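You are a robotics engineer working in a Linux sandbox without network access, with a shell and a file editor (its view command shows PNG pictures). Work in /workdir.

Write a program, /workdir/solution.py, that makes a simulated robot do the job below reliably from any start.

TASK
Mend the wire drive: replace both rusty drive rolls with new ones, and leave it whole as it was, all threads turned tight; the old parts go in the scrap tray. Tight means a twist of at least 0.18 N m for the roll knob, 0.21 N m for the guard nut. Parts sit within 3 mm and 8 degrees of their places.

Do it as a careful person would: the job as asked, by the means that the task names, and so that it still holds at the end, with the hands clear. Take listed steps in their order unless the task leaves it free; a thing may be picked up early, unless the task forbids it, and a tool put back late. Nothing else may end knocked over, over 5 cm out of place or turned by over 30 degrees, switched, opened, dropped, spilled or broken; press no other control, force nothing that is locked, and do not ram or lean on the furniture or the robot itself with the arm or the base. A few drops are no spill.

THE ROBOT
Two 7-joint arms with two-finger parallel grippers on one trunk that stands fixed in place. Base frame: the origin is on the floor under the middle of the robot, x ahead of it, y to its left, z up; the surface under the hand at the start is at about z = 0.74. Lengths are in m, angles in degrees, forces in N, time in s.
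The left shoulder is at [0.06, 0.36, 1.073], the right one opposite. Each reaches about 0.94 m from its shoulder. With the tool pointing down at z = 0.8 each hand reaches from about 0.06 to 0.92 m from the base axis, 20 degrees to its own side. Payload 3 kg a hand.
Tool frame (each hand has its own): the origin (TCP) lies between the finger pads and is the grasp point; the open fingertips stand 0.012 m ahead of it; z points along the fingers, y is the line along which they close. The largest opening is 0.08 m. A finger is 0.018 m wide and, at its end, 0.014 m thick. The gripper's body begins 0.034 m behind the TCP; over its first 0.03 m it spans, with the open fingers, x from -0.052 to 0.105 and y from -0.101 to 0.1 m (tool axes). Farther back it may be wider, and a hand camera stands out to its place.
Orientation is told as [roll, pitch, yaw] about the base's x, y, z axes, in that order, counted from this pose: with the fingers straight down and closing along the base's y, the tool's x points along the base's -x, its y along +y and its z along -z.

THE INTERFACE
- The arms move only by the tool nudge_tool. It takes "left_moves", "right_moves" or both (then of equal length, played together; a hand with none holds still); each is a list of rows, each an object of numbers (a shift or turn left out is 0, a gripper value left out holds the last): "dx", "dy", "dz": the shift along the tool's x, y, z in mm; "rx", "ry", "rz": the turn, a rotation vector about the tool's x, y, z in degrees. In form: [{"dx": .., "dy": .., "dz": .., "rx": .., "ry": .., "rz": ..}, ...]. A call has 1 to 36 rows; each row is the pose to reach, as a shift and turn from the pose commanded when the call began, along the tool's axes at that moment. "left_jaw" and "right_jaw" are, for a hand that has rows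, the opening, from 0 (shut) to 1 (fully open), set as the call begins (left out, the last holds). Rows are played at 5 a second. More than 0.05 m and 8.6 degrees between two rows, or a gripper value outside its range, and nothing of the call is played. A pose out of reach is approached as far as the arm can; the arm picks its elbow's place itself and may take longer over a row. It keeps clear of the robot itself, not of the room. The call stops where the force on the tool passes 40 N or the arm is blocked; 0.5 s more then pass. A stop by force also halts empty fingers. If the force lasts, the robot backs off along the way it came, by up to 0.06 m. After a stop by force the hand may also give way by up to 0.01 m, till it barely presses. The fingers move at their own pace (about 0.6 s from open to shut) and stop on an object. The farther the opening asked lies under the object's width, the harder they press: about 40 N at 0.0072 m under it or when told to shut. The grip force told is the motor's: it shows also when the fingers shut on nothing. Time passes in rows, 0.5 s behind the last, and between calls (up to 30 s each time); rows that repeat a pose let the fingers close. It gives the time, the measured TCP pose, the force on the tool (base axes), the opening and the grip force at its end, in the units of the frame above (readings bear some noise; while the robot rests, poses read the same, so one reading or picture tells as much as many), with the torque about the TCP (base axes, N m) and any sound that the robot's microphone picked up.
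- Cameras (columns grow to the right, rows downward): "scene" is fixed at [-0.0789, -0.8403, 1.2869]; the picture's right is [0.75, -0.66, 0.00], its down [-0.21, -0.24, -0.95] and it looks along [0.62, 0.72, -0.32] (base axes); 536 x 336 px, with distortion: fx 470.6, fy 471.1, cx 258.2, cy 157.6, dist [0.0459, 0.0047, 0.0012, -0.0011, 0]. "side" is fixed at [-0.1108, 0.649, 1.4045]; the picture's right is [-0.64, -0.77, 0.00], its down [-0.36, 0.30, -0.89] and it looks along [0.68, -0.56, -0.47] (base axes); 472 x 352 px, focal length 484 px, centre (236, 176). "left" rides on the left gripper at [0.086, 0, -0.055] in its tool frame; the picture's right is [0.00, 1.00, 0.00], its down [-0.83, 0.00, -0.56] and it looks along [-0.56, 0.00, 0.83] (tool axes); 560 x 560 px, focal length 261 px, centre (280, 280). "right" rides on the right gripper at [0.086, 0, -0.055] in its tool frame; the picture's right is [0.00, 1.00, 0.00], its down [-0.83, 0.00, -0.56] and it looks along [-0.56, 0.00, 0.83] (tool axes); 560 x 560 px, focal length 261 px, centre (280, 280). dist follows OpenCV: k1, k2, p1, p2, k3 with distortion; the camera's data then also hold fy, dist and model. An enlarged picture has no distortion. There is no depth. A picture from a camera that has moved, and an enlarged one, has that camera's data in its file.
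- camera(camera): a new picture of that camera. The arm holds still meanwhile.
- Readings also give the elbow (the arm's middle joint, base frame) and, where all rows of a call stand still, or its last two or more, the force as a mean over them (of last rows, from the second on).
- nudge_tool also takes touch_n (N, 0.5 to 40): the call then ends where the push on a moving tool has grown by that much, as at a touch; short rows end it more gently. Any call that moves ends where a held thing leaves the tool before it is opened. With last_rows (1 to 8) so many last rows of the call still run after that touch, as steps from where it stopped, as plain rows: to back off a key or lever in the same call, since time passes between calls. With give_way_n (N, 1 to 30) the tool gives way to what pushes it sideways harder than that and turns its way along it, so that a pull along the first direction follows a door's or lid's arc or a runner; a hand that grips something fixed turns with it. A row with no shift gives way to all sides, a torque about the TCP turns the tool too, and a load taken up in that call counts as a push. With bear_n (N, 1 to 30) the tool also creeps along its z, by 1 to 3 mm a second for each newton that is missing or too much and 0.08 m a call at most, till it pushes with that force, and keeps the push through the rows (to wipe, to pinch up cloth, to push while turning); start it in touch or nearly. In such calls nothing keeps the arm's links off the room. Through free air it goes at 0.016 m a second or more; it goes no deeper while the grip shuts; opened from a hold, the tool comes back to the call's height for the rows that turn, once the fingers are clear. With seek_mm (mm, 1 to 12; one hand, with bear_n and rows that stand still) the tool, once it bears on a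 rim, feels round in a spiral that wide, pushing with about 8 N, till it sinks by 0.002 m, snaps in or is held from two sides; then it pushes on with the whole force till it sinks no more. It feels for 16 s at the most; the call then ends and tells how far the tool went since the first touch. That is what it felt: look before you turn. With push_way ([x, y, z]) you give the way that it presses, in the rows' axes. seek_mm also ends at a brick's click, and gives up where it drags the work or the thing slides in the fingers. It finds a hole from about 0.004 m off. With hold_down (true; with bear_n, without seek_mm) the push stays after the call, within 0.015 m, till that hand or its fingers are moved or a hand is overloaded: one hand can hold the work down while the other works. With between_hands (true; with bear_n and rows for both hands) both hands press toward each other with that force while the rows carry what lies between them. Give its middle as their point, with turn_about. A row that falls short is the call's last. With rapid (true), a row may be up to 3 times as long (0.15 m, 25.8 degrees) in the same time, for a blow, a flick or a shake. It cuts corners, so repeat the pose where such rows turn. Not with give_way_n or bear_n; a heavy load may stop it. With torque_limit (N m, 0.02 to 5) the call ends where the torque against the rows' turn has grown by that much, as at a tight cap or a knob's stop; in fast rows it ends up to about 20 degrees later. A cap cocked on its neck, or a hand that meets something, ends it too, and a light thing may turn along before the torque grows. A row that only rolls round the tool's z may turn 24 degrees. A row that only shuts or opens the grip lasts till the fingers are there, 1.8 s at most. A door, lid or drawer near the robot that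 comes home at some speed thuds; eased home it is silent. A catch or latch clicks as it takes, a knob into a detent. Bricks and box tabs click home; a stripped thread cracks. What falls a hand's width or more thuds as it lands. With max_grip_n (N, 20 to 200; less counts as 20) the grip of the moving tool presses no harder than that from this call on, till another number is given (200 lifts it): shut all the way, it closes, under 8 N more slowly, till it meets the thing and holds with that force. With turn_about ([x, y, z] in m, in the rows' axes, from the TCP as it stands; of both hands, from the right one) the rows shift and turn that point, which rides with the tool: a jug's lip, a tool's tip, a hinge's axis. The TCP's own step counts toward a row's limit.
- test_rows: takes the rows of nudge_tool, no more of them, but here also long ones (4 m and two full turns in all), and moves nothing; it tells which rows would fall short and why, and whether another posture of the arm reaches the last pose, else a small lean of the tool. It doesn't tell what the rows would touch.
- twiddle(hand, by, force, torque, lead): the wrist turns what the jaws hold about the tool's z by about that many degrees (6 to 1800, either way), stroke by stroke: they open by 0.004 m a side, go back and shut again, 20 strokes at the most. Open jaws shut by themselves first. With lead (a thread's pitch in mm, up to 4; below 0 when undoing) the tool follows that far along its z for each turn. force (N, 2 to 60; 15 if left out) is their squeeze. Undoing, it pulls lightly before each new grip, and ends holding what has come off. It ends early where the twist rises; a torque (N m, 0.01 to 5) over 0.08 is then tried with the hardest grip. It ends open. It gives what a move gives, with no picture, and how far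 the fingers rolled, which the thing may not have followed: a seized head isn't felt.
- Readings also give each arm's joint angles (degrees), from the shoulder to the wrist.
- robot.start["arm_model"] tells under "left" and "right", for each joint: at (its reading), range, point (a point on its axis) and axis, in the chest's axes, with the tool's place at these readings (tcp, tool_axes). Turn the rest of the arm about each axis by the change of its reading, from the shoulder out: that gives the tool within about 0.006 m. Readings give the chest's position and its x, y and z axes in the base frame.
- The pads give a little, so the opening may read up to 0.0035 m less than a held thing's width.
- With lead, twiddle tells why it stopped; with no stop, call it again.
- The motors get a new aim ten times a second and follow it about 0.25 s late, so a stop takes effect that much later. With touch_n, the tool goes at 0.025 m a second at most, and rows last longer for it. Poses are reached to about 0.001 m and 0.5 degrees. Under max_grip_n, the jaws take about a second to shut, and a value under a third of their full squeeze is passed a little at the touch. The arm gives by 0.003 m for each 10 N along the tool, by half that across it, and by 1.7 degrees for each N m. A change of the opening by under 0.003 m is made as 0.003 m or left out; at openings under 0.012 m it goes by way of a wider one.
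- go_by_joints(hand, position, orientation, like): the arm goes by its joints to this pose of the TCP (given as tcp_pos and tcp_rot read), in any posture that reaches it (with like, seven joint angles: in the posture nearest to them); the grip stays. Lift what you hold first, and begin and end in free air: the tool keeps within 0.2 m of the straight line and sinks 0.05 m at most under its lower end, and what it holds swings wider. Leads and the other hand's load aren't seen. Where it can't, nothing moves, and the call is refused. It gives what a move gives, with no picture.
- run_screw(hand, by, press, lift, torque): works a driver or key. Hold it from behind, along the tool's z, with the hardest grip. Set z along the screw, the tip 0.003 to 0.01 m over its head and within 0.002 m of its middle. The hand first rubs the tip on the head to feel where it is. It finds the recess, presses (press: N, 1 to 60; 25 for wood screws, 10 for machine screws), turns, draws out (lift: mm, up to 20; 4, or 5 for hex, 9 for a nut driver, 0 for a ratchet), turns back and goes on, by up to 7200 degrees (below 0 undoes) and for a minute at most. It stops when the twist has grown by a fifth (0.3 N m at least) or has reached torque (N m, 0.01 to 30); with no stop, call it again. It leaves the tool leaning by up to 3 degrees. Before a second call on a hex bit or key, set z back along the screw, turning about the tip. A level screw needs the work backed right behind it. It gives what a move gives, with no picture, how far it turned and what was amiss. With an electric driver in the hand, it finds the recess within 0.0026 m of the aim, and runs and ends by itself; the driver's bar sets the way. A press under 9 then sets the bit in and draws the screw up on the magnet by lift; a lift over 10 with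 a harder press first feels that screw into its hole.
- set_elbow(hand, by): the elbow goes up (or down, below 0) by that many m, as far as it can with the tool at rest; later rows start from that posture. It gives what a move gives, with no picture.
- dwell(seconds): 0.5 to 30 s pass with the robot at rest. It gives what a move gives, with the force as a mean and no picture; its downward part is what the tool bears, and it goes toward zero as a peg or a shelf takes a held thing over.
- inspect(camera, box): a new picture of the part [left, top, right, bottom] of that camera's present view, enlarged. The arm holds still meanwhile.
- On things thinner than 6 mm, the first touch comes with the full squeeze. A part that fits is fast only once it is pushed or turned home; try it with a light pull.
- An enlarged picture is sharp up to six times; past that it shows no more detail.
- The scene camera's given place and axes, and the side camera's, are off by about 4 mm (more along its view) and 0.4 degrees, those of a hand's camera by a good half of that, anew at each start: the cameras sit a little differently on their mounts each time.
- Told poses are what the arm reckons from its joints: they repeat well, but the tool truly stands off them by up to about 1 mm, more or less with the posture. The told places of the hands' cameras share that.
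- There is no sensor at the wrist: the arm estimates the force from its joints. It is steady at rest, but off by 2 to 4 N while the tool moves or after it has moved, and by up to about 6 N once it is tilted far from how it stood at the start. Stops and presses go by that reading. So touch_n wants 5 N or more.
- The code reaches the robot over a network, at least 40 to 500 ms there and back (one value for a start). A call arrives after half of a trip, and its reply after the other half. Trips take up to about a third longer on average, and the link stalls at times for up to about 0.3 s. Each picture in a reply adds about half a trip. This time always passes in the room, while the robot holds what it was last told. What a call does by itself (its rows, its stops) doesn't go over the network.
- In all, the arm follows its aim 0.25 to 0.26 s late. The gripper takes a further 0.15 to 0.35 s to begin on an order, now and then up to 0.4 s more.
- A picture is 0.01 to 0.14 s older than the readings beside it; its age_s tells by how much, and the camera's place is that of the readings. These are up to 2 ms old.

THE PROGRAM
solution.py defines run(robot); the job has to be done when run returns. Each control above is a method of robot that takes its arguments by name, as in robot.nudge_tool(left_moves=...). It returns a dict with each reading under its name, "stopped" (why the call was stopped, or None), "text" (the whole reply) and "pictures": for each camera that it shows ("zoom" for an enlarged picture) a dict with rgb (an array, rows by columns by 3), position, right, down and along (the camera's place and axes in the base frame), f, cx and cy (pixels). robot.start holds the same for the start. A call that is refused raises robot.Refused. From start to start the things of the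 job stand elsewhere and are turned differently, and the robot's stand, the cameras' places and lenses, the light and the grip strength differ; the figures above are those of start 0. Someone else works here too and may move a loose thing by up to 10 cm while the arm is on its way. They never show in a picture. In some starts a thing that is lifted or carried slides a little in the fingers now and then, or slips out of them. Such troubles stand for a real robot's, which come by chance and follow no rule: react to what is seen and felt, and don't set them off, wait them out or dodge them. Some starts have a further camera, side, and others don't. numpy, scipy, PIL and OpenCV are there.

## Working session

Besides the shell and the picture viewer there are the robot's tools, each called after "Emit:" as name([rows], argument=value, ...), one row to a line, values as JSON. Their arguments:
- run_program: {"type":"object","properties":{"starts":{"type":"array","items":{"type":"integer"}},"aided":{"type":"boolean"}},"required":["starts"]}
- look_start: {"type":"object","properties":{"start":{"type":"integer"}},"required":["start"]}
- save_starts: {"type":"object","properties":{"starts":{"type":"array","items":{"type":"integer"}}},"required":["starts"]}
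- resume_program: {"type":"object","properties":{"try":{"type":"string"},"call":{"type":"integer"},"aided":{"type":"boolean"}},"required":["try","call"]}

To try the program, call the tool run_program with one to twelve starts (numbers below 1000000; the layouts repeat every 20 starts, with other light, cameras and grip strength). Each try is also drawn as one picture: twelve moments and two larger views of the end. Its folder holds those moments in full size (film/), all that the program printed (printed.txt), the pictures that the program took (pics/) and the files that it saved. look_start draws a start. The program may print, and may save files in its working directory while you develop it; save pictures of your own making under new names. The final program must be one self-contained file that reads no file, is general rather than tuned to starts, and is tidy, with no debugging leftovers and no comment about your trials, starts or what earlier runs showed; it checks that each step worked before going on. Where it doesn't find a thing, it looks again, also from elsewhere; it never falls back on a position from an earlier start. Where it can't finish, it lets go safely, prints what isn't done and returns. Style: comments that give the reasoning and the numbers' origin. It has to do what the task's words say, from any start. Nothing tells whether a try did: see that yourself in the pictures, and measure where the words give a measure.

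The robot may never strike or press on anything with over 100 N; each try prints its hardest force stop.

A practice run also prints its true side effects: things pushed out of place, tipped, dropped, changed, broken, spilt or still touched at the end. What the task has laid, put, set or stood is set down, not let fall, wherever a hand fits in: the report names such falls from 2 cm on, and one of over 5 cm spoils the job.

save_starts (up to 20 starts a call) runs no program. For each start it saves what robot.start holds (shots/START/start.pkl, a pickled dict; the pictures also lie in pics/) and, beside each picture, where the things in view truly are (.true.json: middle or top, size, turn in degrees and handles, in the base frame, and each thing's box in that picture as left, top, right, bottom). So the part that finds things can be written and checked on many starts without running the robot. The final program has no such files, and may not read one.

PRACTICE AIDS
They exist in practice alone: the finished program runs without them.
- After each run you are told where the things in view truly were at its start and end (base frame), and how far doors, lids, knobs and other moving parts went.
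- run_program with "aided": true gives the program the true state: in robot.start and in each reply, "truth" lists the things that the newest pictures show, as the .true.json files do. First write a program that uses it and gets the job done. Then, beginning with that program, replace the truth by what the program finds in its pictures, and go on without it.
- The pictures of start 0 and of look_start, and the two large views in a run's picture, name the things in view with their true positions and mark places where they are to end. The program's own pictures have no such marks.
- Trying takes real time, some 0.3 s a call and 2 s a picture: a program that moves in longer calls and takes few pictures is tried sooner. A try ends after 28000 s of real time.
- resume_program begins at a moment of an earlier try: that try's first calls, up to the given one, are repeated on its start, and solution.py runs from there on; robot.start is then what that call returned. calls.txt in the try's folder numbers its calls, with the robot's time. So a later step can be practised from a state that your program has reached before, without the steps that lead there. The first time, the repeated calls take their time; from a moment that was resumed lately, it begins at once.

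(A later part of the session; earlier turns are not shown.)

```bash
    return found


def spot_trays(picture, middle, half):
    """(middle, direction of the length) of each red patch that has the tray's size."""
    plan = Plan(picture, middle, TRAY_RIM, half, 0.001)
    return [(xy, direction) for xy, length, width, direction in plan.blobs(red(plan.rgb))
            if -0.012 < length - TRAY_SIZE[0] < 0.03 and -0.012 < width - TRAY_SIZE[1] < 0.03]


# ---------------------------------------------------------------- one arm

class Arm:
    def __init__(self, robot, side):
        self.robot, self.side = robot, side
        self.sign = 1 if side == "left" else -1
        self.reply = robot.start
        self.yaw = self.reply[side + "_tcp_rot"][2]
        # Rows count from the commanded pose, which is not told; aim and axes keep track of it.
        self.aim, self.axes = self.position, self.measured_axes
        # The last joint's range, less what the shoulder's swing takes of it over the bench.
        self.yaws = sorted((-195 * self.sign, 65 * self.sign))
        self.middle_yaw = -65 * self.sign
        self.camera_shift = None
        self.held = None

    def read(self, name):
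        return self.reply[f"{self.side}_{name}"]

    @property
    def position(self):
        return np.array(self.read("tcp_pos"), float)

    @property
    def measured_axes(self):
        return tool_axes(self.read("tcp_rot"))

    @property
    def measured_yaw(self):
        return nearest_turn(self.read("tcp_rot")[2], 360, self.yaw)

    def stretch(self, xy):
        return np.linalg.norm(np.subtract(xy, (SHOULDER[0], SHOULDER[1] * self.sign)), axis=-1)

    def trim(self, share=1.0):
        """Take a share of the gap between measured and commanded pose as a standing error."""
        self.aim = self.aim + share * (self.position - self.aim)
        gap = Rotation.from_matrix(self.axes.T @ self.measured_axes).as_rotvec()
        self.axes = self.axes @ Rotation.from_rotvec(share * gap).as_matrix()

    def play(self, poses, opening=None, **options):
        """Run through (point, yaw) poses in one call; gives why it stopped, or None."""
        rows = []
        for point, yaw in poses:
            shift = 1000 * self.axes.T @ (point - self.aim)
            turn = Rotation.from_matrix(self.axes.T @ tool_axes((0, 0, yaw))).as_rotvec(degrees=True)
            rows.append(dict(zip(("dx", "dy", "dz", "rx", "ry", "rz"), map(float, (*shift, *turn)))))
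        options[self.side + "_moves"] = rows
        if opening is not None:
            options[self.side + "_jaw"] = float(np.clip(opening / FULL_OPENING, 0, 1))
        start = self.aim
        self.reply = self.robot.nudge_tool(**options)
        self.aim, self.yaw = np.array(poses[-1][0], float), poses[-1][1]
        self.axes = tool_axes((0, 0, self.yaw))
        stopped = self.reply["stopped"]
        if stopped and "row's line" in stopped and distance(start, self.aim) > 0:
            way = (self.aim - start) / distance(start, self.aim)
            self.aim = start + way * (way @ (self.position - start))
        elif stopped or "bear_n" in options or distance(self.position, self.aim) > 0.012:
            self.trim()
            self.yaw = self.measured_yaw
        if self.held and opening is None and not self.grips(self.held.kind):
            raise Dropped()
        return stopped

    def line(self, point, yaw=None, step=0.04, turn_step=8.0):
        """Poses from the commanded one to the goal, inside a row's limits of 0.05 m and 8.6."""
        yaw = self.yaw if yaw is None else yaw
        count = int(np.ceil(max(distance(point, self.aim) / step, abs(yaw - self.yaw) / turn_step, 1)))
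        return [(self.aim + (point - self.aim) * k / count, self.yaw + (yaw - self.yaw) * k / count)
                for k in range(1, count + 1)]

    def move(self, point, yaw=None, opening=None, step=0.04):
        """A straight move through free air; it must arrive."""
        yaw = self.yaw if yaw is None else yaw
        for _ in range(TRIES):
            poses = self.line(point, yaw, step)
            # 20 rows keep a call's turn under 180 degrees, where it would be ambiguous.
            for first in range(0, len(poses), 20):
                if self.play(poses[first:first + 20], opening):
                    break
            if distance(self.position, point) < 0.003 and abs(self.measured_yaw - yaw) < 2:
                return
            self.trim()
            self.yaw = self.measured_yaw
        raise Unfinished(f"the {self.side} hand can't get to {np.round(point, 3)}")

    def travel(self, xy, z, yaw=None, opening=None):
        """Up, across and down, over everything on the bench."""
        if distance(xy, self.aim[:2]) > 0.015 or yaw not in (None, self.yaw):
            if self.aim[2] < TRAVEL - 0.001:
                self.move(at(self.aim, TRAVEL))
            self.move(at(xy, max(z, TRAVEL)), yaw, opening)
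            if z >= TRAVEL:
                return
        self.move(at(xy, z), yaw, opening)

    def settle(self, point):
        """Joint friction leaves the hand up to 1 mm off; the bores allow little more."""
        for _ in range(3):
            if distance(self.position[:2], point[:2]) < 0.0004:
                return
            self.trim(0.8)
            self.play([(point, self.yaw)])

    def lower(self, z, force=8):
        """Straight down to z or to a touch; tells whether it touched. Under 5 N is noise."""
        goal = at(self.aim, z)
        step = max(0.002, distance(goal, self.aim) / 16)
        return bool(self.play(self.line(goal, step=step), touch_n=force))

    def shut(self):
        self.play([(self.aim, self.yaw)] * 2, 0.0, max_grip_n=GRIP)

    def open(self, opening):
        self.held = None
        self.play([(self.aim, self.yaw)] * 2, opening)

    def grips(self, kind):
        """The pads give, so the opening may read 3.5 mm under the part's width."""
        return -0.004 < self.read("opening") - kind.width < 0.003

    def twist(self, readings=4):
        """Mean torque about the vertical; it grows when a thread resists being tightened."""
        total = 0.0
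        for _ in range(readings):
            self.reply = self.robot.dwell(seconds=0.5)
            total += self.read("wrist_torque")[2]
        return total / readings

    def look(self, point=None, half=None):
        """The whole picture, or the part that shows `half` to each side of a point."""
        if point is None:
            self.reply = self.robot.camera(camera=self.side)
            picture = dict(self.reply["pictures"][self.side])
        else:
            lens = dict(self.robot.start["pictures"][self.side])
            mount = tool_axes(self.robot.start[self.side + "_tcp_rot"]).T
            lens["position"] = self.position + self.measured_axes @ mount @ (
                lens["position"] - self.robot.start[self.side + "_tcp_pos"])
            for axis in ("right", "down", "along"):
                lens[axis] = self.measured_axes @ mount @ lens[axis]
            size = lens["rgb"].shape[0]
            # Enlarging more than six times shows nothing new.
            reach = np.clip(1.2 * half * lens["f"] / distance(lens["position"], point), size / 12, size / 2)
            u, v = np.clip(project(lens, point), reach, size - reach)
            box = [int(u - reach), int(v - reach), int(u - reach) + int(2 * reach), int(v - reach) + int(2 * reach)]
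            self.reply = self.robot.inspect(camera=self.side, box=box)
            picture = dict(self.reply["pictures"]["zoom"])
        if self.camera_shift is not None:
            picture["position"] = picture["position"] + at(turned(self.camera_shift, self.measured_yaw), 0)
        return picture
E
cat > main2.py <<'E'


# ---------------------------------------------------------------- room on the bench

def hand_boxes(opening):
    """The gripper as boxes (x0, x1, y0, y1, underside over the TCP) at yaw 0, base axes."""
    half = opening / 2
    return [(-0.011, 0.011, -half - 0.016, half + 0.016, -0.012),   # fingertips
            (-0.011, 0.011, -half - 0.027, half + 0.027, 0.008),    # the fingers flare out
            (-0.022, 0.022, -0.102, 0.102, 0.034),                  # body
            (-0.110, 0.053, -0.020, 0.020, 0.046)]                  # camera, and the box opposite


class Ground:
    """How high things stand on the bench, in cells of 2 mm around the robot's front."""

    MIDDLE, HALF, STEP = (0.6, 0.0), 0.7, 0.002

    def __init__(self, pictures):
        bench = white = False
        for picture in pictures:
            plan = Plan(picture, self.MIDDLE, BENCH, self.HALF, self.STEP)
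            # The open fingers and the gripper's body fill the picture's lower corners and edge.
            seen = (plan.rows < 335) | ((plan.rows < 470) & (np.abs(plan.columns - picture["cx"]) < 80))
            is_green = green(plan.rgb) & seen
            level = np.median(plan.rgb[..., 1][is_green]) if is_green.any() else 110
            bench = bench | is_green
            white = white | ((plan.rgb.min(2) > 1.4 * level) & seen)
        self.corner = plan.corner
        # What isn't bench is in the fingers' way. Wide white patches are leaflets, which stand tall.
        bench = cv2.morphologyEx(bench.astype(np.uint8), cv2.MORPH_CLOSE, np.ones((3, 3)))
        white = cv2.morphologyEx((white & ~bench.astype(bool)).astype(np.uint8), cv2.MORPH_CLOSE, np.ones((9, 9)))
        self.tops = np.where(bench, BENCH, BENCH + 0.02).astype(np.float32)
        self.tops[cv2.morphologyEx(white, cv2.MORPH_OPEN, np.ones((25, 25))) > 0] = BENCH + 0.25

    def paint(self, tops, middle, direction, box, top):
        x0, x1, y0, y1 = box
        corners = middle + turned([(x0, y0), (x1, y0), (x1, y1), (x0, y1)], direction)
        cv2.fillConvexPoly(tops, np.round((corners - self.corner) / self.STEP)[:, ::-1].astype(np.int32), top)

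    def paint_centred(self, tops, middle, direction, length, width, top):
        self.paint(tops, middle, direction, (-length / 2, length / 2, -width / 2, width / 2), top)

    def clearance(self, tops, z, boxes):
        """A function (spots, yaw) -> how far boxes that hang at height z stay from all else."""
        layers = []
        for x0, x1, y0, y1, under in boxes:
            free = (tops < z + under - 0.002).astype(np.uint8)
            x, y = np.meshgrid(np.linspace(x0, x1, int((x1 - x0) / 0.008) + 2),
                               np.linspace(y0, y1, int((y1 - y0) / 0.008) + 2))
            layers.append((cv2.distanceTransform(free, cv2.DIST_L2, 5) * self.STEP,
                           np.column_stack([x.ravel(), y.ravel()])))

        def room(spots, yaw):
            least = np.inf
            for gaps, points in layers:
                cells = (np.asarray(spots)[..., None, :] + turned(points, yaw) - self.corner) / self.STEP
                cells = np.clip(np.round(cells).astype(int), 0, len(gaps) - 1)
                least = np.minimum(least, gaps[cells[..., 0], cells[..., 1]].min(-1))
            return least
        return room


# ---------------------------------------------------------------- the job

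@dataclass(eq=False)
class Stud:
    """The post or a shaft, with the arm that works there and the nut or knob that is on it."""
    name: str
    xy: np.ndarray
    seat: float                 # foot of the nut or knob when it is tight
    arm: Arm
    fastener: Part
    turns: float = 0.0          # how far it had to be turned to come off


class Job:
    def __init__(self, robot):
        self.robot = robot
        self.arms = [Arm(robot, "left"), Arm(robot, "right")]
        self.active = None
        self.parts = []
        self.ground = None

    # ------------------------------------------------------------ finding things

    def survey(self):
        """Find the drive, the tray and the new rolls from above; look from more places if need be."""
        pictures, nuts, trays, rolls = [], [], [], []
        for x, y in ((0.54, 0.18), (0.44, 0.32), (0.66, 0.30)):
            for arm in sorted(self.arms, key=lambda arm: -arm.sign * arm.aim[1]):
                arm.move(np.array([x, y * arm.sign, BENCH + 0.36]), 0.0, FULL_OPENING)
            for arm in self.arms:
                picture = arm.look()
                pictures.append(picture)
                area = picture["position"][:2] + (0.2, 0), 0.45
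                nuts += spot_parts(picture, NUT, *area, DECK + GUARD.height, yellow)
                trays += [(distance(xy, area[0]), xy, direction) for xy, direction in spot_trays(picture, *area)]
                for xy in spot_parts(picture, NEW_ROLL, *area):
                    if all(distance(xy, other) > 0.025 for other in rolls):
                        rolls.append(xy)
            if nuts and trays and len(rolls) >= 2:
                break
        else:
            raise Unfinished("the drive, the scrap tray and two new rolls were not all seen")

        self.tray, self.tray_direction = min(trays, key=lambda tray: tray[0])[1:]
        post = min(nuts, key=lambda xy: xy[0])      # a leaflet's drawing would lie behind the drive
        self.new_rolls = [Part(NEW_ROLL, xy) for xy in sorted(rolls, key=lambda xy: distance(xy, post))[:2]]
        self.parts += self.new_rolls
        self.ground = Ground(pictures)
        # Loose things are drawn in afresh each time, where they then are.
        for roll in self.new_rolls:
            self.ground.paint_centred(self.ground.tops, roll.xy, 0, 0.066, 0.066, BENCH)
        self.ground.paint_centred(self.ground.tops, self.tray, self.tray_direction,
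                                  TRAY_SIZE[0] + 0.05, TRAY_SIZE[1] + 0.05, BENCH)
        self.plan_work(post)

    def plan_work(self, post):
        """Measure the drive from close by and share the work between the arms."""
        # The arm on the drive's side takes the nut and the guard.
        arm = min(self.arms, key=lambda arm: arm.stretch(post))
        nut = Part(NUT, post, DECK + GUARD.height, loose=False)
        self.along = 90.0
        for _ in range(2):      # the second look is along the guard, where no side of it shows
            yaw = self.cross_yaw(arm)
            if not self.measure(arm, nut, yaw):
                raise Unfinished("the guard nut was not seen from close by")
            along = guard_direction(arm.look(at(nut.xy, nut.foot), 0.09), nut.xy, nut.foot)
            if along is None:
                raise Unfinished("the guard was not seen from close by")
            self.along = nearest_turn(along, 180, 90)
            if abs(self.cross_yaw(arm) - yaw) < 8:
                break
        self.post = Stud("post", nut.xy, nut.foot, arm, nut)
        self.guard = Part(GUARD, nut.xy, DECK, self.along, loose=False)

        # Whatever an arm can't reach has to be passed over by way of the bench.
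        def trouble(arm, xy):
            stretch = arm.stretch(xy)
            passes = (arm.stretch(self.tray) > EASY_REACH) + np.mean(
                [arm.stretch(roll.xy) > REACH for roll in self.new_rolls])
            return 10 * (stretch > EASY_REACH) + passes + (20 if stretch > EASY_REACH else 1) * stretch

        self.shafts, self.old_rolls = [], []
        for name, sign in (("left shaft", 1), ("right shaft", -1)):
            xy = nut.xy + sign * SHAFT_OFFSET * unit(self.along)
            knob = Part(KNOB, xy, ROLL_SEAT + OLD_ROLL.height, loose=False)
            self.shafts.append(Stud(name, xy, knob.foot, min(self.arms, key=lambda arm: trouble(arm, xy)), knob))
            self.old_rolls.append(Part(OLD_ROLL, xy, ROLL_SEAT, loose=False))
        self.parts += [nut, self.guard, *self.old_rolls, *(shaft.fastener for shaft in self.shafts)]

    def cross_yaw(self, arm):
        """The yaw at which the fingers close across the drive, clear of the post."""
        return nearest_turn(self.along, 180, -90 * arm.sign)

    def use(self, arm):
        """Give the bench to one arm; the other waits out at its own side."""
        if self.active is not arm:
            for other in self.arms:
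                if other is not arm:
                    self.rest(other)
            self.active = arm

    def rest(self, arm):
        if arm.aim[2] < TRAVEL + 0.05:
            arm.move(at(arm.aim, TRAVEL + 0.05))
        arm.move(np.array([0.45, 0.45 * arm.sign, BENCH + 0.33]), 0.0)

    def sight(self, arm, part, yaw):
        """Hover over where a part should be; its middle and the picture, or None."""
        kind = part.kind
        self.use(arm)
        arm.travel(part.xy, part.top + HOVER, yaw, FULL_OPENING if kind is GUARD else kind.width + 0.016)
        picture = arm.look(at(part.xy, part.top), 0.09 if kind is GUARD else 0.04)
        if kind.mark:
            xy = fit_circle(picture, part.xy, part.top, kind.mark, kind.shade, 0.012)
        else:
            found = spot_parts(picture, kind, part.xy, 0.045, part.foot, None)
            xy = min(found, key=lambda xy: distance(xy, part.xy), default=None)
        return None if xy is None else (xy, picture)

    def measure(self, arm, part, yaw):
        """Update a part's place from a close look; tells whether it was there."""
        if arm.camera_shift is None and not self.calibrate(arm, part, yaw):
            return False
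        seen = self.sight(arm, part, yaw)
        if seen is None:
            return False
        part.xy, picture = seen
        if part.kind is NEW_ROLL:
            part.direction = square_direction(picture, part.xy, part.top)
        elif part.kind is GUARD:
            direction = guard_direction(picture, part.xy, part.top)
            if direction is None:
                return False
            part.direction = nearest_turn(direction, 180, part.direction)
        return True

    def calibrate(self, arm, part, yaw):
        """The camera sits a few mm off its told place. That error turns with the hand and
        the part doesn't, so looks at one part under three yaws tell them apart."""
        yaws = np.clip(yaw, arm.yaws[0] + 85, arm.yaws[1] - 85) + arm.sign * np.array([85, 0, -85])
        equations, places = [], []
        for view in yaws:
            seen = self.sight(arm, part, view)
            if seen is None:
                return False
            equations.append(np.hstack([np.eye(2), -turned(np.eye(2), view).T]))
            places.append(seen[0])
        equations, places = np.vstack(equations), np.concatenate(places)
        fit = np.linalg.lstsq(equations, places, rcond=None)[0]
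        if np.abs(equations @ fit - places).max() > 0.0015:     # it was moved meanwhile
            return False
        part.xy, arm.camera_shift = fit[:2], fit[2:]
        return True

    def search(self, part):
        """Look for a part that isn't where it was, first near by and then all over the bench."""
        last = part.xy
        places = [last, last + (-0.1, 0.1), last + (-0.1, -0.1)]
        places += [(x, y) for y in (0.0, 0.25, -0.25) for x in (0.5, 0.7)]
        for place in places:
            arm = min(self.arms, key=lambda arm: (arm.stretch(place) > 0.7 or arm is not self.active,
                                                  arm.stretch(place)))
            shoulder = np.array([SHOULDER[0], SHOULDER[1] * arm.sign])
            place = shoulder + (place - shoulder) * min(1, 0.75 / arm.stretch(place))
            self.use(arm)
            arm.travel(place, BENCH + 0.27, 0.0, FULL_OPENING)
            twins = [p.xy for p in self.parts if p.kind is part.kind and p is not part]
            found = [xy for xy in spot_parts(arm.look(), part.kind, place, 0.3)
                     if all(distance(xy, twin) > 0.02 for twin in twins)]
            if found:
                part.xy, part.foot = min(found, key=lambda xy: distance(xy, last)), BENCH
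                return
        raise Unfinished(f"the {part.kind.name} is not to be found")

    # ------------------------------------------------------------ room

    def tops(self, without=None):
        """The ground with the drive, the tray and the loose parts drawn in."""
        ground = self.ground
        tops = ground.tops.copy()
        ground.paint_centred(tops, self.tray, self.tray_direction, *TRAY_SIZE, TRAY_RIM)
        ground.paint_centred(tops, self.tray, self.tray_direction,
                             TRAY_SIZE[0] - 0.010, TRAY_SIZE[1] - 0.010, TRAY_FLOOR)
        # Along the drive and toward its front: housing and motor, wire guides, idlers, guard, post.
        for box, top in (((-0.118, 0.118, -0.082, 0.046), DECK),
                         ((0.015, 0.065, -0.150, -0.080), DECK),
                         ((-0.128, 0.128, -0.032, 0.022), DECK + 0.030),
                         ((-0.075, 0.075, -0.084, -0.052), DECK + 0.028),
                         ((-0.055, 0.055, -0.015, 0.015), DECK + 0.038),
                         ((-0.008, 0.008, -0.008, 0.008), POST_TOP)):
            ground.paint(tops, self.post.xy, self.along, box, top)
        for part in self.parts:
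            if part is not without and (part.loose or part is self.guard):
                ground.paint_centred(tops, part.xy, part.direction, part.kind.length, part.kind.width, part.top)
        return tops

    def grip_yaw(self, arm, part):
        """The yaw with room for the hand; for a new roll, square to its hole if that has room."""
        if part.kind is GUARD:
            return nearest_turn(part.direction, 180, -90 * arm.sign)
        room = self.ground.clearance(self.tops(part), part.top + part.kind.grip,
                                     hand_boxes(part.kind.width + 0.016))

        def merit(yaw):
            skew = abs(nearest_turn(yaw - part.direction, 90)) if part.kind is NEW_ROLL else 0
            return 1000 * min(room(part.xy, yaw), 0.015) - 0.1 * skew - 0.005 * abs(yaw - self.cross_yaw(arm))
        first = nearest_turn(part.direction, 10, arm.yaws[0] + 5)
        return max(np.arange(first, arm.yaws[1], 10), key=merit)

    def free_spot(self, arm, part, other=None):
        """The nearest bare place (and a yaw) for the held part, in reach of `other` too."""
        kind = part.kind
        spots = np.mgrid[0.38:0.80:0.01, -0.45:0.45:0.01].reshape(2, -1).T
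        spots = spots[np.all([a.stretch(spots) < EASY_REACH - 0.02 for a in (arm, other or arm)], axis=0)]
        tops, z = self.tops(part), BENCH + kind.height + kind.grip
        hand = self.ground.clearance(tops, z, hand_boxes(kind.width + 0.025))
        footprint = (-kind.length / 2, kind.length / 2, -kind.width / 2, kind.width / 2, BENCH + 0.004 - z)
        bare = self.ground.clearance(tops, z, [footprint])
        best = (-np.inf,)
        for yaw in [self.cross_yaw(arm)] + ([] if kind is GUARD else [self.along - 90]):
            # 45 mm of bare bench leaves room for the fingers at this part and at its neighbours.
            merit = (20 * np.minimum(hand(spots, yaw), 0.02) + 10 * np.minimum(bare(spots, yaw), 0.045)
                     - 0.5 * np.linalg.norm(spots - arm.aim[:2], axis=1) - 0.0002 * abs(yaw - arm.yaw))
            merit[(hand(spots, yaw) < 0.006) | (bare(spots, yaw) < 0.012)] = -np.inf
            best = max(best, (merit.max(), tuple(spots[merit.argmax()]), yaw))
        if best[0] == -np.inf:
            raise Unfinished(f"there is no bare place for the {kind.name}")
        return np.array(best[1]), best[2]

    # ------------------------------------------------------------ taking and setting down

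    def in_hand(self, arm):
        """Where the held part's mark shows, in the tool's axes, if it is at its usual height."""
        kind = arm.held.kind
        if not kind.mark:
            return np.zeros(2)
        top = arm.position[2] - kind.grip
        picture = arm.look(at(arm.position, top), 0.028)
        xy = fit_circle(picture, arm.position[:2], top, kind.mark, kind.shade, 0.009)
        return None if xy is None else turned(xy - arm.position[:2], -arm.measured_yaw)

    def has_slid(self, arm):
        """The camera sees the part at a low angle, so 1.5 mm here is under 1 mm of sinking."""
        mark = self.in_hand(arm)
        return mark is None or distance(mark, self.gripped_mark) > 0.0015

    def close_on(self, arm, part, yaw, opening):
        """Come down round a part and shut the fingers; tells whether they hold it."""
        goal = at(part.xy, part.top + part.kind.grip)
        arm.travel(part.xy, max(arm.aim[2], part.top + 0.03), yaw, opening)
        arm.move(at(part.xy, part.top + 0.02))
        if not arm.lower(goal[2], 10):
            arm.settle(goal)
            arm.shut()
            if arm.grips(part.kind):
                return True
            arm.open(opening)
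        arm.move(at(arm.aim, part.top + 0.03))
        return False

    def pick_up(self, arm, part):
        """Take a loose part from wherever it is now, with the other arm's help if need be."""
        kind = part.kind
        for _ in range(2 * TRIES):
            taker = arm if arm.stretch(part.xy) < REACH else min(self.arms, key=lambda a: a.stretch(part.xy))
            if taker.stretch(part.xy) > REACH + 0.005:
                raise Unfinished(f"the {kind.name} lies out of reach")
            expected, yaw = part.xy, self.grip_yaw(taker, part)
            if not self.measure(taker, part, yaw):
                self.search(part)
                continue
            if distance(part.xy, expected) > 0.012:
                continue        # the camera is calibrated for a look from straight above
            yaw = self.grip_yaw(taker, part)
            if abs(yaw - taker.yaw) > 0.2:
                taker.move(taker.aim, yaw)      # at hover height the hand turns freely
            opening = min(FULL_OPENING, kind.width + 0.016)
            if not self.close_on(taker, part, taker.yaw, opening):
                continue
            taker.held = part
            self.gripped_mark = self.in_hand(taker)
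            if self.gripped_mark is None:
                taker.open(opening)
                taker.move(at(taker.aim, part.top + 0.03))
                continue
            self.gripped_turn = part.direction - taker.measured_yaw
            part.loose = False
            taker.move(at(taker.aim, part.top + 0.03), step=0.02)
            if taker is arm:
                return
            self.set_aside(taker, arm)
        raise Unfinished(f"the {kind.name} could not be picked up")

    def set_down(self, arm, xy, yaw, foot):
        """Lower the held part till it touches, let go and rise."""
        part = arm.held
        kind = part.kind
        z = foot + kind.height + kind.grip
        arm.travel(xy, z + 0.015, yaw)
        arm.lower(z - 0.006, 6)
        part.xy, part.foot, part.loose = arm.position[:2], foot, True
        part.direction = arm.measured_yaw + self.gripped_turn
        arm.open(kind.width + (0.020 if kind is GUARD else 0.010))
        arm.move(at(arm.aim, max(part.top, TRAY_RIM) + 0.03))

    def set_aside(self, arm, other=None):
        self.set_down(arm, *self.free_spot(arm, arm.held, other), BENCH)

    def persist(self, part, step):
        """Run a step that carries a part, and again whenever the part falls or isn't got home."""
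        for _ in range(2 * TRIES):
            try:
                if step():
                    return
                if self.active.held:
                    self.set_aside(self.active)     # a fresh grip puts it straight again
            except Dropped:
                arm = self.active
                print(f"The {part.kind.name} slipped out of the {arm.side} hand; looking for it.")
                arm.held = None
                part.xy, part.foot, part.loose = arm.position[:2], BENCH, True
                arm.move(at(arm.aim, max(arm.aim[2], TRAVEL)), opening=FULL_OPENING)
                self.search(part)
        raise Unfinished(f"the {part.kind.name} could not be put in its place")

    def park(self, arm):
        """Set the held part aside; if it falls on the way, where it lands will do."""
        self.persist(arm.held, lambda: arm.held is None or self.set_aside(arm) or True)

    # ------------------------------------------------------------ threads

    def stroke_ends(self, stud):
        """Yaws at which an undoing stroke begins and ends. On a knob the fingers would
        meet the post beyond 60 degrees from across the drive; the nut stands free."""
        sweep = 60 if stud.fastener.kind is KNOB else 80
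        middle = self.cross_yaw(stud.arm)
        return max(middle - sweep, stud.arm.yaws[0]), min(middle + sweep, stud.arm.yaws[1])

    def swing_back(self, stud, z, yaw):
        """Open by 4 mm a side and roll back for a new grip (a rolling row may turn 24)."""
        arm, point = stud.arm, at(stud.xy, z)
        arm.held = None
        arm.aim, wait = arm.aim, [(point, arm.yaw)] * 2
        count = int(np.ceil(abs(yaw - arm.yaw) / 21))
        roll = [(point, arm.yaw + (yaw - arm.yaw) * k / count) for k in range(1, count + 1)]
        if arm.play(wait + roll, stud.fastener.kind.width + 0.008):
            raise Unfinished(f"the fingers met something at the {stud.name}")
        arm.trim(0.4)

    def lifts_off(self, arm, z):
        """Pull 5 mm above z. On its thread the part stays and the arm gives, with about 15 N."""
        arm.play([(at(arm.aim, z + 0.005), arm.yaw)] * 2)
        return arm.position[2] > z + 0.003

    def unscrew(self, stud):
        """Turn the nut or knob off its stud and lift it away."""
        arm, part = stud.arm, stud.fastener
        kind = part.kind
        begin, end = self.stroke_ends(stud)
        lead = kind.pitch * (end - begin) / 360
        z = part.top + kind.grip
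        if not self.close_on(arm, part, begin, kind.width + 0.010):
            raise Unfinished(f"the {kind.name} on the {stud.name} could not be gripped")
        stud.xy, stud.turns = part.xy, 0.0
        # Both threads are about six turns long; twice that leaves room for slipping pads.
        while stud.turns < 13:
            first = None
            if stud.turns < 0.8:
                arm.shut()
                first = arm.position[:2], arm.measured_yaw
            # The stroke ends in a light pull, which lifts the part once it is free.
            poses = arm.line(at(stud.xy, z + lead + 0.003), end, turn_step=21)
            arm.play([(arm.aim, arm.yaw)] * 2 + poses, 0.0, max_grip_n=GRIP)
            if not arm.grips(kind):
                raise Unfinished(f"the {kind.name} on the {stud.name} is no longer in the fingers")
            stud.turns += (end - begin) / 360
            z += lead
            if arm.position[2] > z + 0.0015 and self.lifts_off(arm, z + 0.002):
                break
            if first:
                # The gripped part pulls the hand onto its axis along the closing line;
                # two such lines cross on the axis, in the arm's own reckoning.
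                ways = np.array([unit(first[1] + 90), unit(arm.measured_yaw + 90)])
                if abs(np.linalg.det(ways)) > 0.5:
                    stud.xy = np.linalg.solve(ways, [ways[0] @ first[0], ways[1] @ arm.position[:2]])
            self.swing_back(stud, z, begin)
        else:
            raise Unfinished(f"the {kind.name} does not come off the {stud.name}")
        arm.held, self.gripped_turn = part, 0.0
        print(f"The {kind.name} came off the {stud.name} after {stud.turns:.1f} turns.")

    def thread_on(self, stud):
        """Set the held nut or knob on its stud and run it down; tells whether it is home."""
        arm, part = stud.arm, stud.fastener
        kind = part.kind
        end, begin = self.stroke_ends(stud)
        lead = kind.pitch * (begin - end) / 360
        seated = stud.seat + kind.height + kind.grip
        z = seated + THREAD_TURNS * kind.pitch
        if not self.slide_on(arm, stud.xy, begin, z):
            return False
        z = arm.position[2]
        arm.play(arm.line(at(stud.xy, z - lead - 0.001), end, turn_step=15))
        z -= lead
        if self.lifts_off(arm, z):
            arm.move(at(arm.aim, TRAVEL), step=0.02)
            return False
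        turns = (begin - end) / 360
        while turns < 13:
            self.swing_back(stud, z, begin)
            z = max(z - lead, seated)
            # Near the seat go slowly: the stop comes 0.25 s late, and the twist grows
            # by 0.015 N m for each degree.
            near = turns > THREAD_TURNS - 0.9
            arm.shut()
            stopped = arm.play(arm.line(at(stud.xy, z - 0.0005), end, turn_step=7 if near else 21),
                               torque_limit=kind.tight + (0.05 if near else 0.12))
            turns += (begin - arm.measured_yaw) / 360
            if stopped and self.tighten(stud, z):
                break
        else:
            raise Unfinished(f"the {kind.name} on the {stud.name} does not get tight")
        part.xy, part.foot, part.loose = stud.xy, stud.seat, False
        arm.move(at(arm.aim, part.top + 0.03))
        return True

    def tighten(self, stud, z):
        """Turn on in small steps till the measured twist is enough; False if it runs free."""
        arm, kind = stud.arm, stud.fastener.kind
        end, begin = self.stroke_ends(stud)
        point, opening = at(stud.xy, z), kind.width + 0.008
        self.swing_back(stud, z, begin)
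        # The reading's offset depends on the way the joints last turned: take it turning on.
        arm.play(arm.line(point, begin - 6))
        rest = arm.twist(6)
        arm.shut()
        twist = 0.0
        while arm.yaw > begin - 60 and twist < kind.tight + TWIST_MARGIN:
            arm.play([(point, arm.yaw - 2)])
            twist = arm.read("wrist_torque")[2] - rest
            if twist > kind.tight + TWIST_MARGIN:
                twist = arm.twist() - rest
        arm.open(opening)
        if twist < kind.tight + TWIST_MARGIN:
            return False
        print(f"The {kind.name} on the {stud.name} is tight: {twist:.2f} N m.")
        return True

    # ------------------------------------------------------------ fitting

    def slide_on(self, arm, xy, yaw, z):
        """Lower the held part over a stud till the TCP is at z; tells whether it got there."""
        # The stud's tip stands at most 23 mm over the foot of a part that is in its place.
        reach_in = 0.003 if arm.held.kind.pitch else 0.023 if arm.held.kind is NEW_ROLL else 0.015
        arm.travel(xy, z + reach_in + 0.012, yaw)
        if self.has_slid(arm):
            print(f"The {arm.held.kind.name} has slid in the fingers; taking a fresh grip.")
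            return False
        above = at(xy, z + reach_in + 0.003)
        arm.move(above, step=0.005)
        arm.settle(above)
        arm.lower(z - 0.005)
        if arm.position[2] > z + 0.0018:        # it stands on the rim: feel for the hole
            arm.play([(arm.aim, arm.yaw)] * 2, bear_n=8, seek_mm=3)
            if arm.position[2] > z + 0.0018:
                arm.lower(z - 0.005)
        if abs(arm.position[2] - z) < 0.0025:
            return True
        arm.move(at(arm.aim, z + reach_in + 0.012), step=0.005)
        return False

    def fit_part(self, arm, part, stud, yaw, foot):
        """Put the held roll or guard over a stud and let go of it."""
        kind = part.kind
        if not self.slide_on(arm, stud.xy, yaw, foot + kind.height + kind.grip):
            return False
        arm.open(kind.width + (0.020 if kind is GUARD else 0.008))
        part.xy, part.foot, part.loose = stud.xy, foot, False
        arm.move(at(arm.aim, part.top + 0.03), step=0.02)
        return True

    def lift_off(self, arm, part, stud):
        """Draw a roll or the guard straight up off its stud."""
        part.xy = stud.xy
        self.use(arm)
        for _ in range(TRIES):
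            if self.close_on(arm, part, self.cross_yaw(arm), min(FULL_OPENING, part.kind.width + 0.012)):
                arm.held, self.gripped_turn = part, 0.0
                return
        raise Unfinished(f"the {part.kind.name} on the {stud.name} could not be gripped")

    def scrap(self, arm, roll):
        """Lay a rusty roll in the tray, beside any that is there already."""
        taker = arm if arm.stretch(self.tray) < EASY_REACH else min(self.arms, key=lambda a: a.stretch(self.tray))
        if arm.held and taker is not arm:
            self.set_aside(arm, taker)
        if not taker.held:
            self.pick_up(taker, roll)
        for _ in range(TRIES):
            expected = self.tray
            taker.travel(self.tray, TRAVEL + 0.03, self.cross_yaw(taker))
            picture = taker.look()
            trays = spot_trays(picture, expected, 0.25)
            if not trays:
                taker.move(at(taker.aim, TRAVEL + 0.15))
                trays = spot_trays(taker.look(), expected, 0.35)
            if not trays:
                raise Unfinished("the scrap tray is not to be found")
            self.tray, self.tray_direction = min(trays, key=lambda tray: distance(tray[0], expected))
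            if distance(self.tray, expected) < 0.02:
                break
            if taker.stretch(self.tray) > REACH:
                return False
        # The floor is 126 mm long: two rolls fit 28 mm to each side of its middle, with the
        # fingers closing across the tray.
        there = spot_parts(picture, OLD_ROLL, self.tray, 0.07, TRAY_FLOOR, None)
        room = self.ground.clearance(self.tops(roll), TRAY_FLOOR + OLD_ROLL.height + OLD_ROLL.grip,
                                     hand_boxes(OLD_ROLL.width + 0.010))
        places = [self.tray + side * 0.028 * unit(self.tray_direction) for side in (1, -1)]
        yaws = np.arange(nearest_turn(self.tray_direction, 10, taker.yaws[0] + 5), taker.yaws[1], 10)

        def merit(choice):
            xy, yaw = choice
            gap = min([distance(xy, other) for other in there], default=1.0)
            return (min(gap, 0.05) * 10 + min(room(xy, yaw), 0.008) - 1e-5 * abs(yaw - taker.yaw)
                    - 0.01 * taker.stretch(xy) - (taker.stretch(xy) > REACH))
        self.set_down(taker, *max(((xy, yaw) for xy in places for yaw in yaws), key=merit), TRAY_FLOOR)
        roll.loose = False
        return True

    # ------------------------------------------------------------ the steps

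    def take_off_fastener(self, stud):
        for _ in range(TRIES):
            if self.measure(stud.arm, stud.fastener, self.cross_yaw(stud.arm)):
                self.unscrew(stud)
                self.park(stud.arm)
                return
        raise Unfinished(f"the {stud.fastener.kind.name} on the {stud.name} was not seen")

    def take_off_guard(self):
        self.lift_off(self.post.arm, self.guard, self.post)
        self.park(self.post.arm)

    def scrap_roll(self, shaft, roll):
        self.lift_off(shaft.arm, roll, shaft)
        self.persist(roll, lambda: self.scrap(shaft.arm, roll))

    def fit_roll(self, shaft):
        arm = shaft.arm
        roll = min((roll for roll in self.new_rolls if roll.loose), key=lambda roll: arm.stretch(roll.xy))

        def step():
            self.pick_up(arm, roll)
            # The shafts' flats are square to the drive.
            yaw = nearest_turn(self.along - self.gripped_turn, 90, self.cross_yaw(arm))
            return self.fit_part(arm, roll, shaft, yaw, ROLL_SEAT)
        self.persist(roll, step)

    def fit_guard(self):
        arm = self.post.arm

        def step():
            self.pick_up(arm, self.guard)
            if not self.fit_part(arm, self.guard, self.post, self.cross_yaw(arm), DECK):
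                return False
            self.guard.direction = self.along
            return True
        self.persist(self.guard, step)

    def fit_fastener(self, stud):
        def step():
            self.pick_up(stud.arm, stud.fastener)
            return self.thread_on(stud)
        self.persist(stud.fastener, step)

    def steps(self):
        """(what, how) in order: the leaflet backward, then forward."""
        steps = [("take off the guard nut", lambda: self.take_off_fastener(self.post)),
                 ("take off the guard", self.take_off_guard)]
        for i, name in enumerate(("left", "right")):
            steps.append((f"take off the {name} knob", lambda i=i: self.take_off_fastener(self.shafts[i])))
            steps.append((f"scrap the {name} rusty roll",
                          lambda i=i: self.scrap_roll(self.shafts[i], self.old_rolls[i])))
        for i, name in ((1, "right"), (0, "left")):
            steps.append((f"fit the {name} new roll", lambda i=i: self.fit_roll(self.shafts[i])))
        for i, name in enumerate(("left", "right")):
            steps.append((f"screw on the {name} knob", lambda i=i: self.fit_fastener(self.shafts[i])))
        return [("find the parts", self.survey), *steps, ("put back the guard", self.fit_guard),
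                ("screw on the guard nut", lambda: self.fit_fastener(self.post))]

    def stand_clear(self):
        """Set down whatever is still held and take both hands away."""
        for arm in self.arms:
            try:
                if arm.held:
                    self.set_aside(arm)
            except (Unfinished, Dropped, self.robot.Refused) as trouble:
                print(f"The {arm.side} hand could not set its part down: {trouble}")
            try:
                if arm.read("grasp_force") > 5:
                    arm.open(arm.read("opening") + 0.008)
                arm.held = None
                self.rest(arm)
            except (Unfinished, self.robot.Refused) as trouble:
                print(f"The {arm.side} hand could not draw back: {trouble}")


THREAD_TURNS = 6.0


def run(robot):
    job = Job(robot)
    steps = job.steps()
    try:
        while steps:
            steps[0][1]()
            print("Done:", steps.pop(0)[0])
    except (Unfinished, robot.Refused) as trouble:
        print(f"Stopped: {trouble}.")
        print("Not done:", "; ".join(what for what, _ in steps))
    job.stand_clear()
E
cat main2.py >> main.py; rm main2.py
cat > dev/footer.py <<'E'


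# ---- development only
_run=run
class _Proxy:
    def __init__(s,robot):
        s._r=robot; s.start=robot.start; s.Refused=robot.Refused; s.n=0; s.f=open('log.txt','w'); s.t={}
    def __getattr__(s,name):
        fn=getattr(s._r,name)
        def call(**k):
            import inspect as I
            r=fn(**k); s.n+=1
            h='left' if ('left_moves' in k or k.get('camera')=='left') else 'right' if ('right_moves' in k or k.get('camera')=='right') else s.h
            s.h=h
            who='/'.join(f.function for f in I.stack()[1:5][::-1] if f.function not in('play','<lambda>'))
            o={a:(round(b,3) if isinstance(b,float) else b) for a,b in k.items() if 'moves' not in a and a not in('camera','max_grip_n','seconds')}
            ex=[l for l in r['text'].split('\n') if not any(l.startswith(w) for w in ['left','right','chest','clock','stopped']) and 'times;' not in l]
            tr=''
            cur={}
            for t in r.get('truth',[]):
                if 'centre' in t and any(w in t['name'] for w in ['roll','guard','scrap']):
                    key=(t['name'],tuple(t['centre']),t['yaw'],t['tilt']); cur[key]=1
                    if key not in s.t: tr+=' <%s %s y%.0f t%s>'%(t['name'].replace(' drive','').replace(' ','_'),','.join('%.0f'%(1000*v) for v in t['centre']),t['yaw'],t['tilt'])
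            s.t.update(cur)
            s.f.write('%d %.0fs %s %s %s p%s r%s F%s Tz%.2f o%.1f/%.0f %s %s%s\n'%(s.n,r['clock'],h[0].upper(),who,o or '',','.join('%.1f'%(1000*v) for v in r[h+'_tcp_pos']),','.join('%.1f'%v for v in r[h+'_tcp_rot']),','.join('%.0f'%v for v in r[h+'_wrist_force']),r[h+'_wrist_torque'][2],1000*r[h+'_opening'],r[h+'_grasp_force'],('STOP['+r['stopped'][:400].replace('the commanded pose','cp').replace('the force on the tool changed by as much as was asked; cp now lies on the row\'s line, as far along as the tool got','touch')+']') if r['stopped'] else '',ex or '',tr)); s.f.flush()
            return r
        return call
def run(robot):
    global print
    import builtins,time
    p=_Proxy(robot); t0=time.time()
    def print(*a):
        p.f.write('## '+' '.join(map(str,a))+'\n'); p.f.flush()
        if not str(a[0]).startswith('Done'): builtins.print(*a)
    oc=Job.calibrate
    def cal(s,arm,part,yaw):
        r=oc(s,arm,part,yaw); p.f.write('## calib %s %s %s %s\n'%(arm.side,r,arm.camera_shift,part.xy)); return r
    Job.calibrate=cal
    om=Job.measure
    def me(s,arm,part,yaw):
        r=om(s,arm,part,yaw); p.f.write('## measure %s %s %s dir %.1f\n'%(part.kind.name,r,np.round(part.xy*1000,1),part.direction)); return r
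    Job.measure=me
    oi=Job.in_hand
    def ih(s,arm):
        r=oi(s,arm); p.f.write('## in_hand %s\n'%(None if r is None else np.round(r*1000,2))); return r
    Job.in_hand=ih
    ou=Job.unscrew
    def un(s,stud):
        r=ou(s,stud); p.f.write('## felt axis %s along %.2f\n'%(np.round(stud.xy*1000,1),s.along)); return r
    Job.unscrew=un
    try: _run(p)
    finally:
        Job.calibrate=oc; Job.measure=om; Job.in_hand=oi; Job.unscrew=ou
        builtins.print('real',round(time.time()-t0))
E
cat > dev/t_survey.py <<'E'
import sys,json,pickle,glob,time; sys.path.insert(0,'.')
from main import *
for s in range(20):
    d=pickle.load(open(f'shots/{s}/start.pkl','rb'))
    T={}
    for f in glob.glob(f'shots/{s}/pics/*.true.json'):
        for t in json.load(open(f))['things']:
            if 'centre' in t: T.setdefault(t['name'],set()).add(tuple(t['centre'][:2]))
    def e(n,L): return [int(1000*min(distance(x,t) for t in T[n])) for x in L]
    o=f'{s:2d}'
    for cam in ('left','right'):
        c=d['pictures'][cam]; area=c['position'][:2]+(0.2,0),0.45
        o+=' | nut %s tray %s roll %s knob %s old %s'%(e('guard nut',spot_parts(c,NUT,*area,DECK+GUARD.height,yellow)),e('scrap tray',[t[0] for t in spot_trays(c,*area)]),e('new drive roll',spot_parts(c,NEW_ROLL,*area)),np.round(spot_parts(c,KNOB,*area),2).tolist(),np.round(spot_parts(c,OLD_ROLL,*area)+spot_parts(c,NUT,*area)+spot_parts(c,GUARD,*area),2).tolist())
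    print(o)
E
python3 dev/t_survey.py
cat > dev/t_fine.py <<'E'
import sys,json,time; sys.path.insert(0,'.'); sys.path.insert(0,'dev')
from main import *
from ortho import load
for f,x,y,z,k in [('002_start0/pics/013_zoom.png',0.716,-0.005,0.854,NUT),('008_start0/pics/114_zoom.png',0.640,0.248,0.756,KNOB),('008_start0/pics/137_zoom.png',0.665,0.159,0.754,NEW_ROLL),('005_start0/pics/043_left.png',0.579,-0.021,0.784,GUARD),('005_start0/pics/047_zoom.png',0.716,0.034,0.826,KNOB),('005_start0/pics/053_zoom.png',0.716,-0.044,0.826,KNOB),('005_start0/pics/022_zoom.png',0.716,-0.005,0.902,NUT),('008_start0/pics/109_zoom.png',0.64,0.249,0.8845,KNOB),('009_start0/pics/158_zoom.png',0.716,0.034,0.836,NEW_ROLL),('005_start0/pics/037_left.png',0.716,-0.006,0.908,GUARD)]:
    c=load('runs/'+f); t=time.time(); r=fit_circle(c,np.array([x,y]),z,k.mark,k.shade,0.012)
    print(k.name,None if r is None else np.round((r-[x,y])*1000,2),round(time.time()-t,2), square_direction(c,r,z) if k is NEW_ROLL else guard_direction(c,r,z) if k is GUARD else '')
c=load('runs/002_start0/pics/012_left.png'); print(guard_direction(c,np.array([0.716,-0.005]),0.834))
g=Ground([load('runs/012_start15/pics/003_left.png'),load('runs/012_start15/pics/004_right.png')])
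cv2.imwrite('v/m.png',np.clip((g.tops-BENCH)*4000,0,255).astype(np.uint8)[::-1,::-1][150:550])
E
python3 dev/t_fine.py
```

```text
 0 | nut [10] tray [25] roll [4, 4] knob [] old [[0.76, -0.03]] | nut [10] tray [3] roll [] knob [[0.82, 0.13], [0.51, 0.08]] old []
 1 | nut [5] tray [26] roll [3, 3] knob [[0.77, -0.13]] old [] | nut [4] tray [7] roll [3, 4] knob [[0.77, 0.12], [0.76, -0.39]] old []
 2 | nut [8] tray [14] roll [2, 2] knob [[0.78, -0.02], [0.78, -0.13]] old [] | nut [8] tray [3] roll [3] knob [] old []
 3 | nut [6] tray [] roll [2, 1] knob [] old [] | nut [6] tray [0] roll [1] knob [] old []
 4 | nut [7] tray [14] roll [3, 2] knob [] old [[0.75, 0.08]] | nut [4] tray [1] roll [] knob [] old []
 5 | nut [2] tray [] roll [2, 2] knob [] old [] | nut [6] tray [3] roll [1] knob [] old [[0.59, -0.51]]
 6 | nut [6] tray [] roll [1, 2] knob [[0.77, -0.05]] old [] | nut [14] tray [2] roll [] knob [[0.6, 0.25]] old []
 7 | nut [9] tray [] roll [4, 3] knob [] old [] | nut [11] tray [4] roll [5] knob [] old [[0.8, -0.03]]
 8 | nut [6] tray [] roll [3, 4] knob [[0.77, -0.13]] old [] | nut [10] tray [4] roll [4] knob [] old []
 9 | nut [5] tray [30] roll [2, 2] knob [] old [] | nut [10] tray [2] roll [] knob [[0.81, 0.19]] old [[0.8, 0.02]]
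10 | nut [8] tray [] roll [7, 6] knob [] old [] | nut [5] tray [6] roll [3] knob [] old []
11 | nut [10] tray [] roll [7, 7] knob [[0.77, -0.03]] old [] | nut [] tray [1] roll [2] knob [] old []
12 | nut [5] tray [23] roll [7, 5] knob [[0.87, -0.11]] old [] | nut [] tray [11] roll [3] knob [] old [[0.81, 0.1]]
13 | nut [6] tray [] roll [0, 1] knob [] old [] | nut [11] tray [9] roll [6] knob [[0.62, 0.05]] old [[0.75, -0.07]]
14 | nut [7] tray [] roll [0, 0] knob [[0.69, 0.2]] old [] | nut [9] tray [5] roll [] knob [] old []
15 | nut [5] tray [6] roll [3, 2] knob [] old [[0.69, -0.13]] | nut [1] tray [7] roll [4, 4] knob [] old [[0.69, -0.09]]
16 | nut [10] tray [] roll [3, 3] knob [] old [] | nut [3] tray [7] roll [] knob [] old [[0.82, -0.54]]
17 | nut [6] tray [] roll [5, 6] knob [[0.69, 0.19]] old [] | nut [4] tray [4] roll [1] knob [] old [[0.74, -0.03]]
18 | nut [13] tray [9] roll [8, 6] knob [] old [[0.71, 0.07]] | nut [4] tray [4] roll [3] knob [] old []
19 | nut [10] tray [] roll [1, 1] knob [[0.77, -0.15]] old [] | nut [6] tray [7] roll [] knob [] old [[0.69, 0.03]]
guard nut [1.51 1.97] 0.01 
roll knob [ 1.28 -1.48] 0.0 
new roll [ 1.53 -1.15] 0.02 21.428864253734893
guard [-1.37  2.47] 0.01 89.92728122225098
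roll knob [1.44 1.76] 0.0 
roll knob [0.08 2.01] 0.0 
guard nut [-1.06  3.32] 0.0 
roll knob [ 1.13 -2.55] 0.0 
new roll [ 1.59 -1.16] 0.02 0.6011098034926161
guard [-1.81  2.11] 0.0 87.68632309836389
89.9781520119038
```

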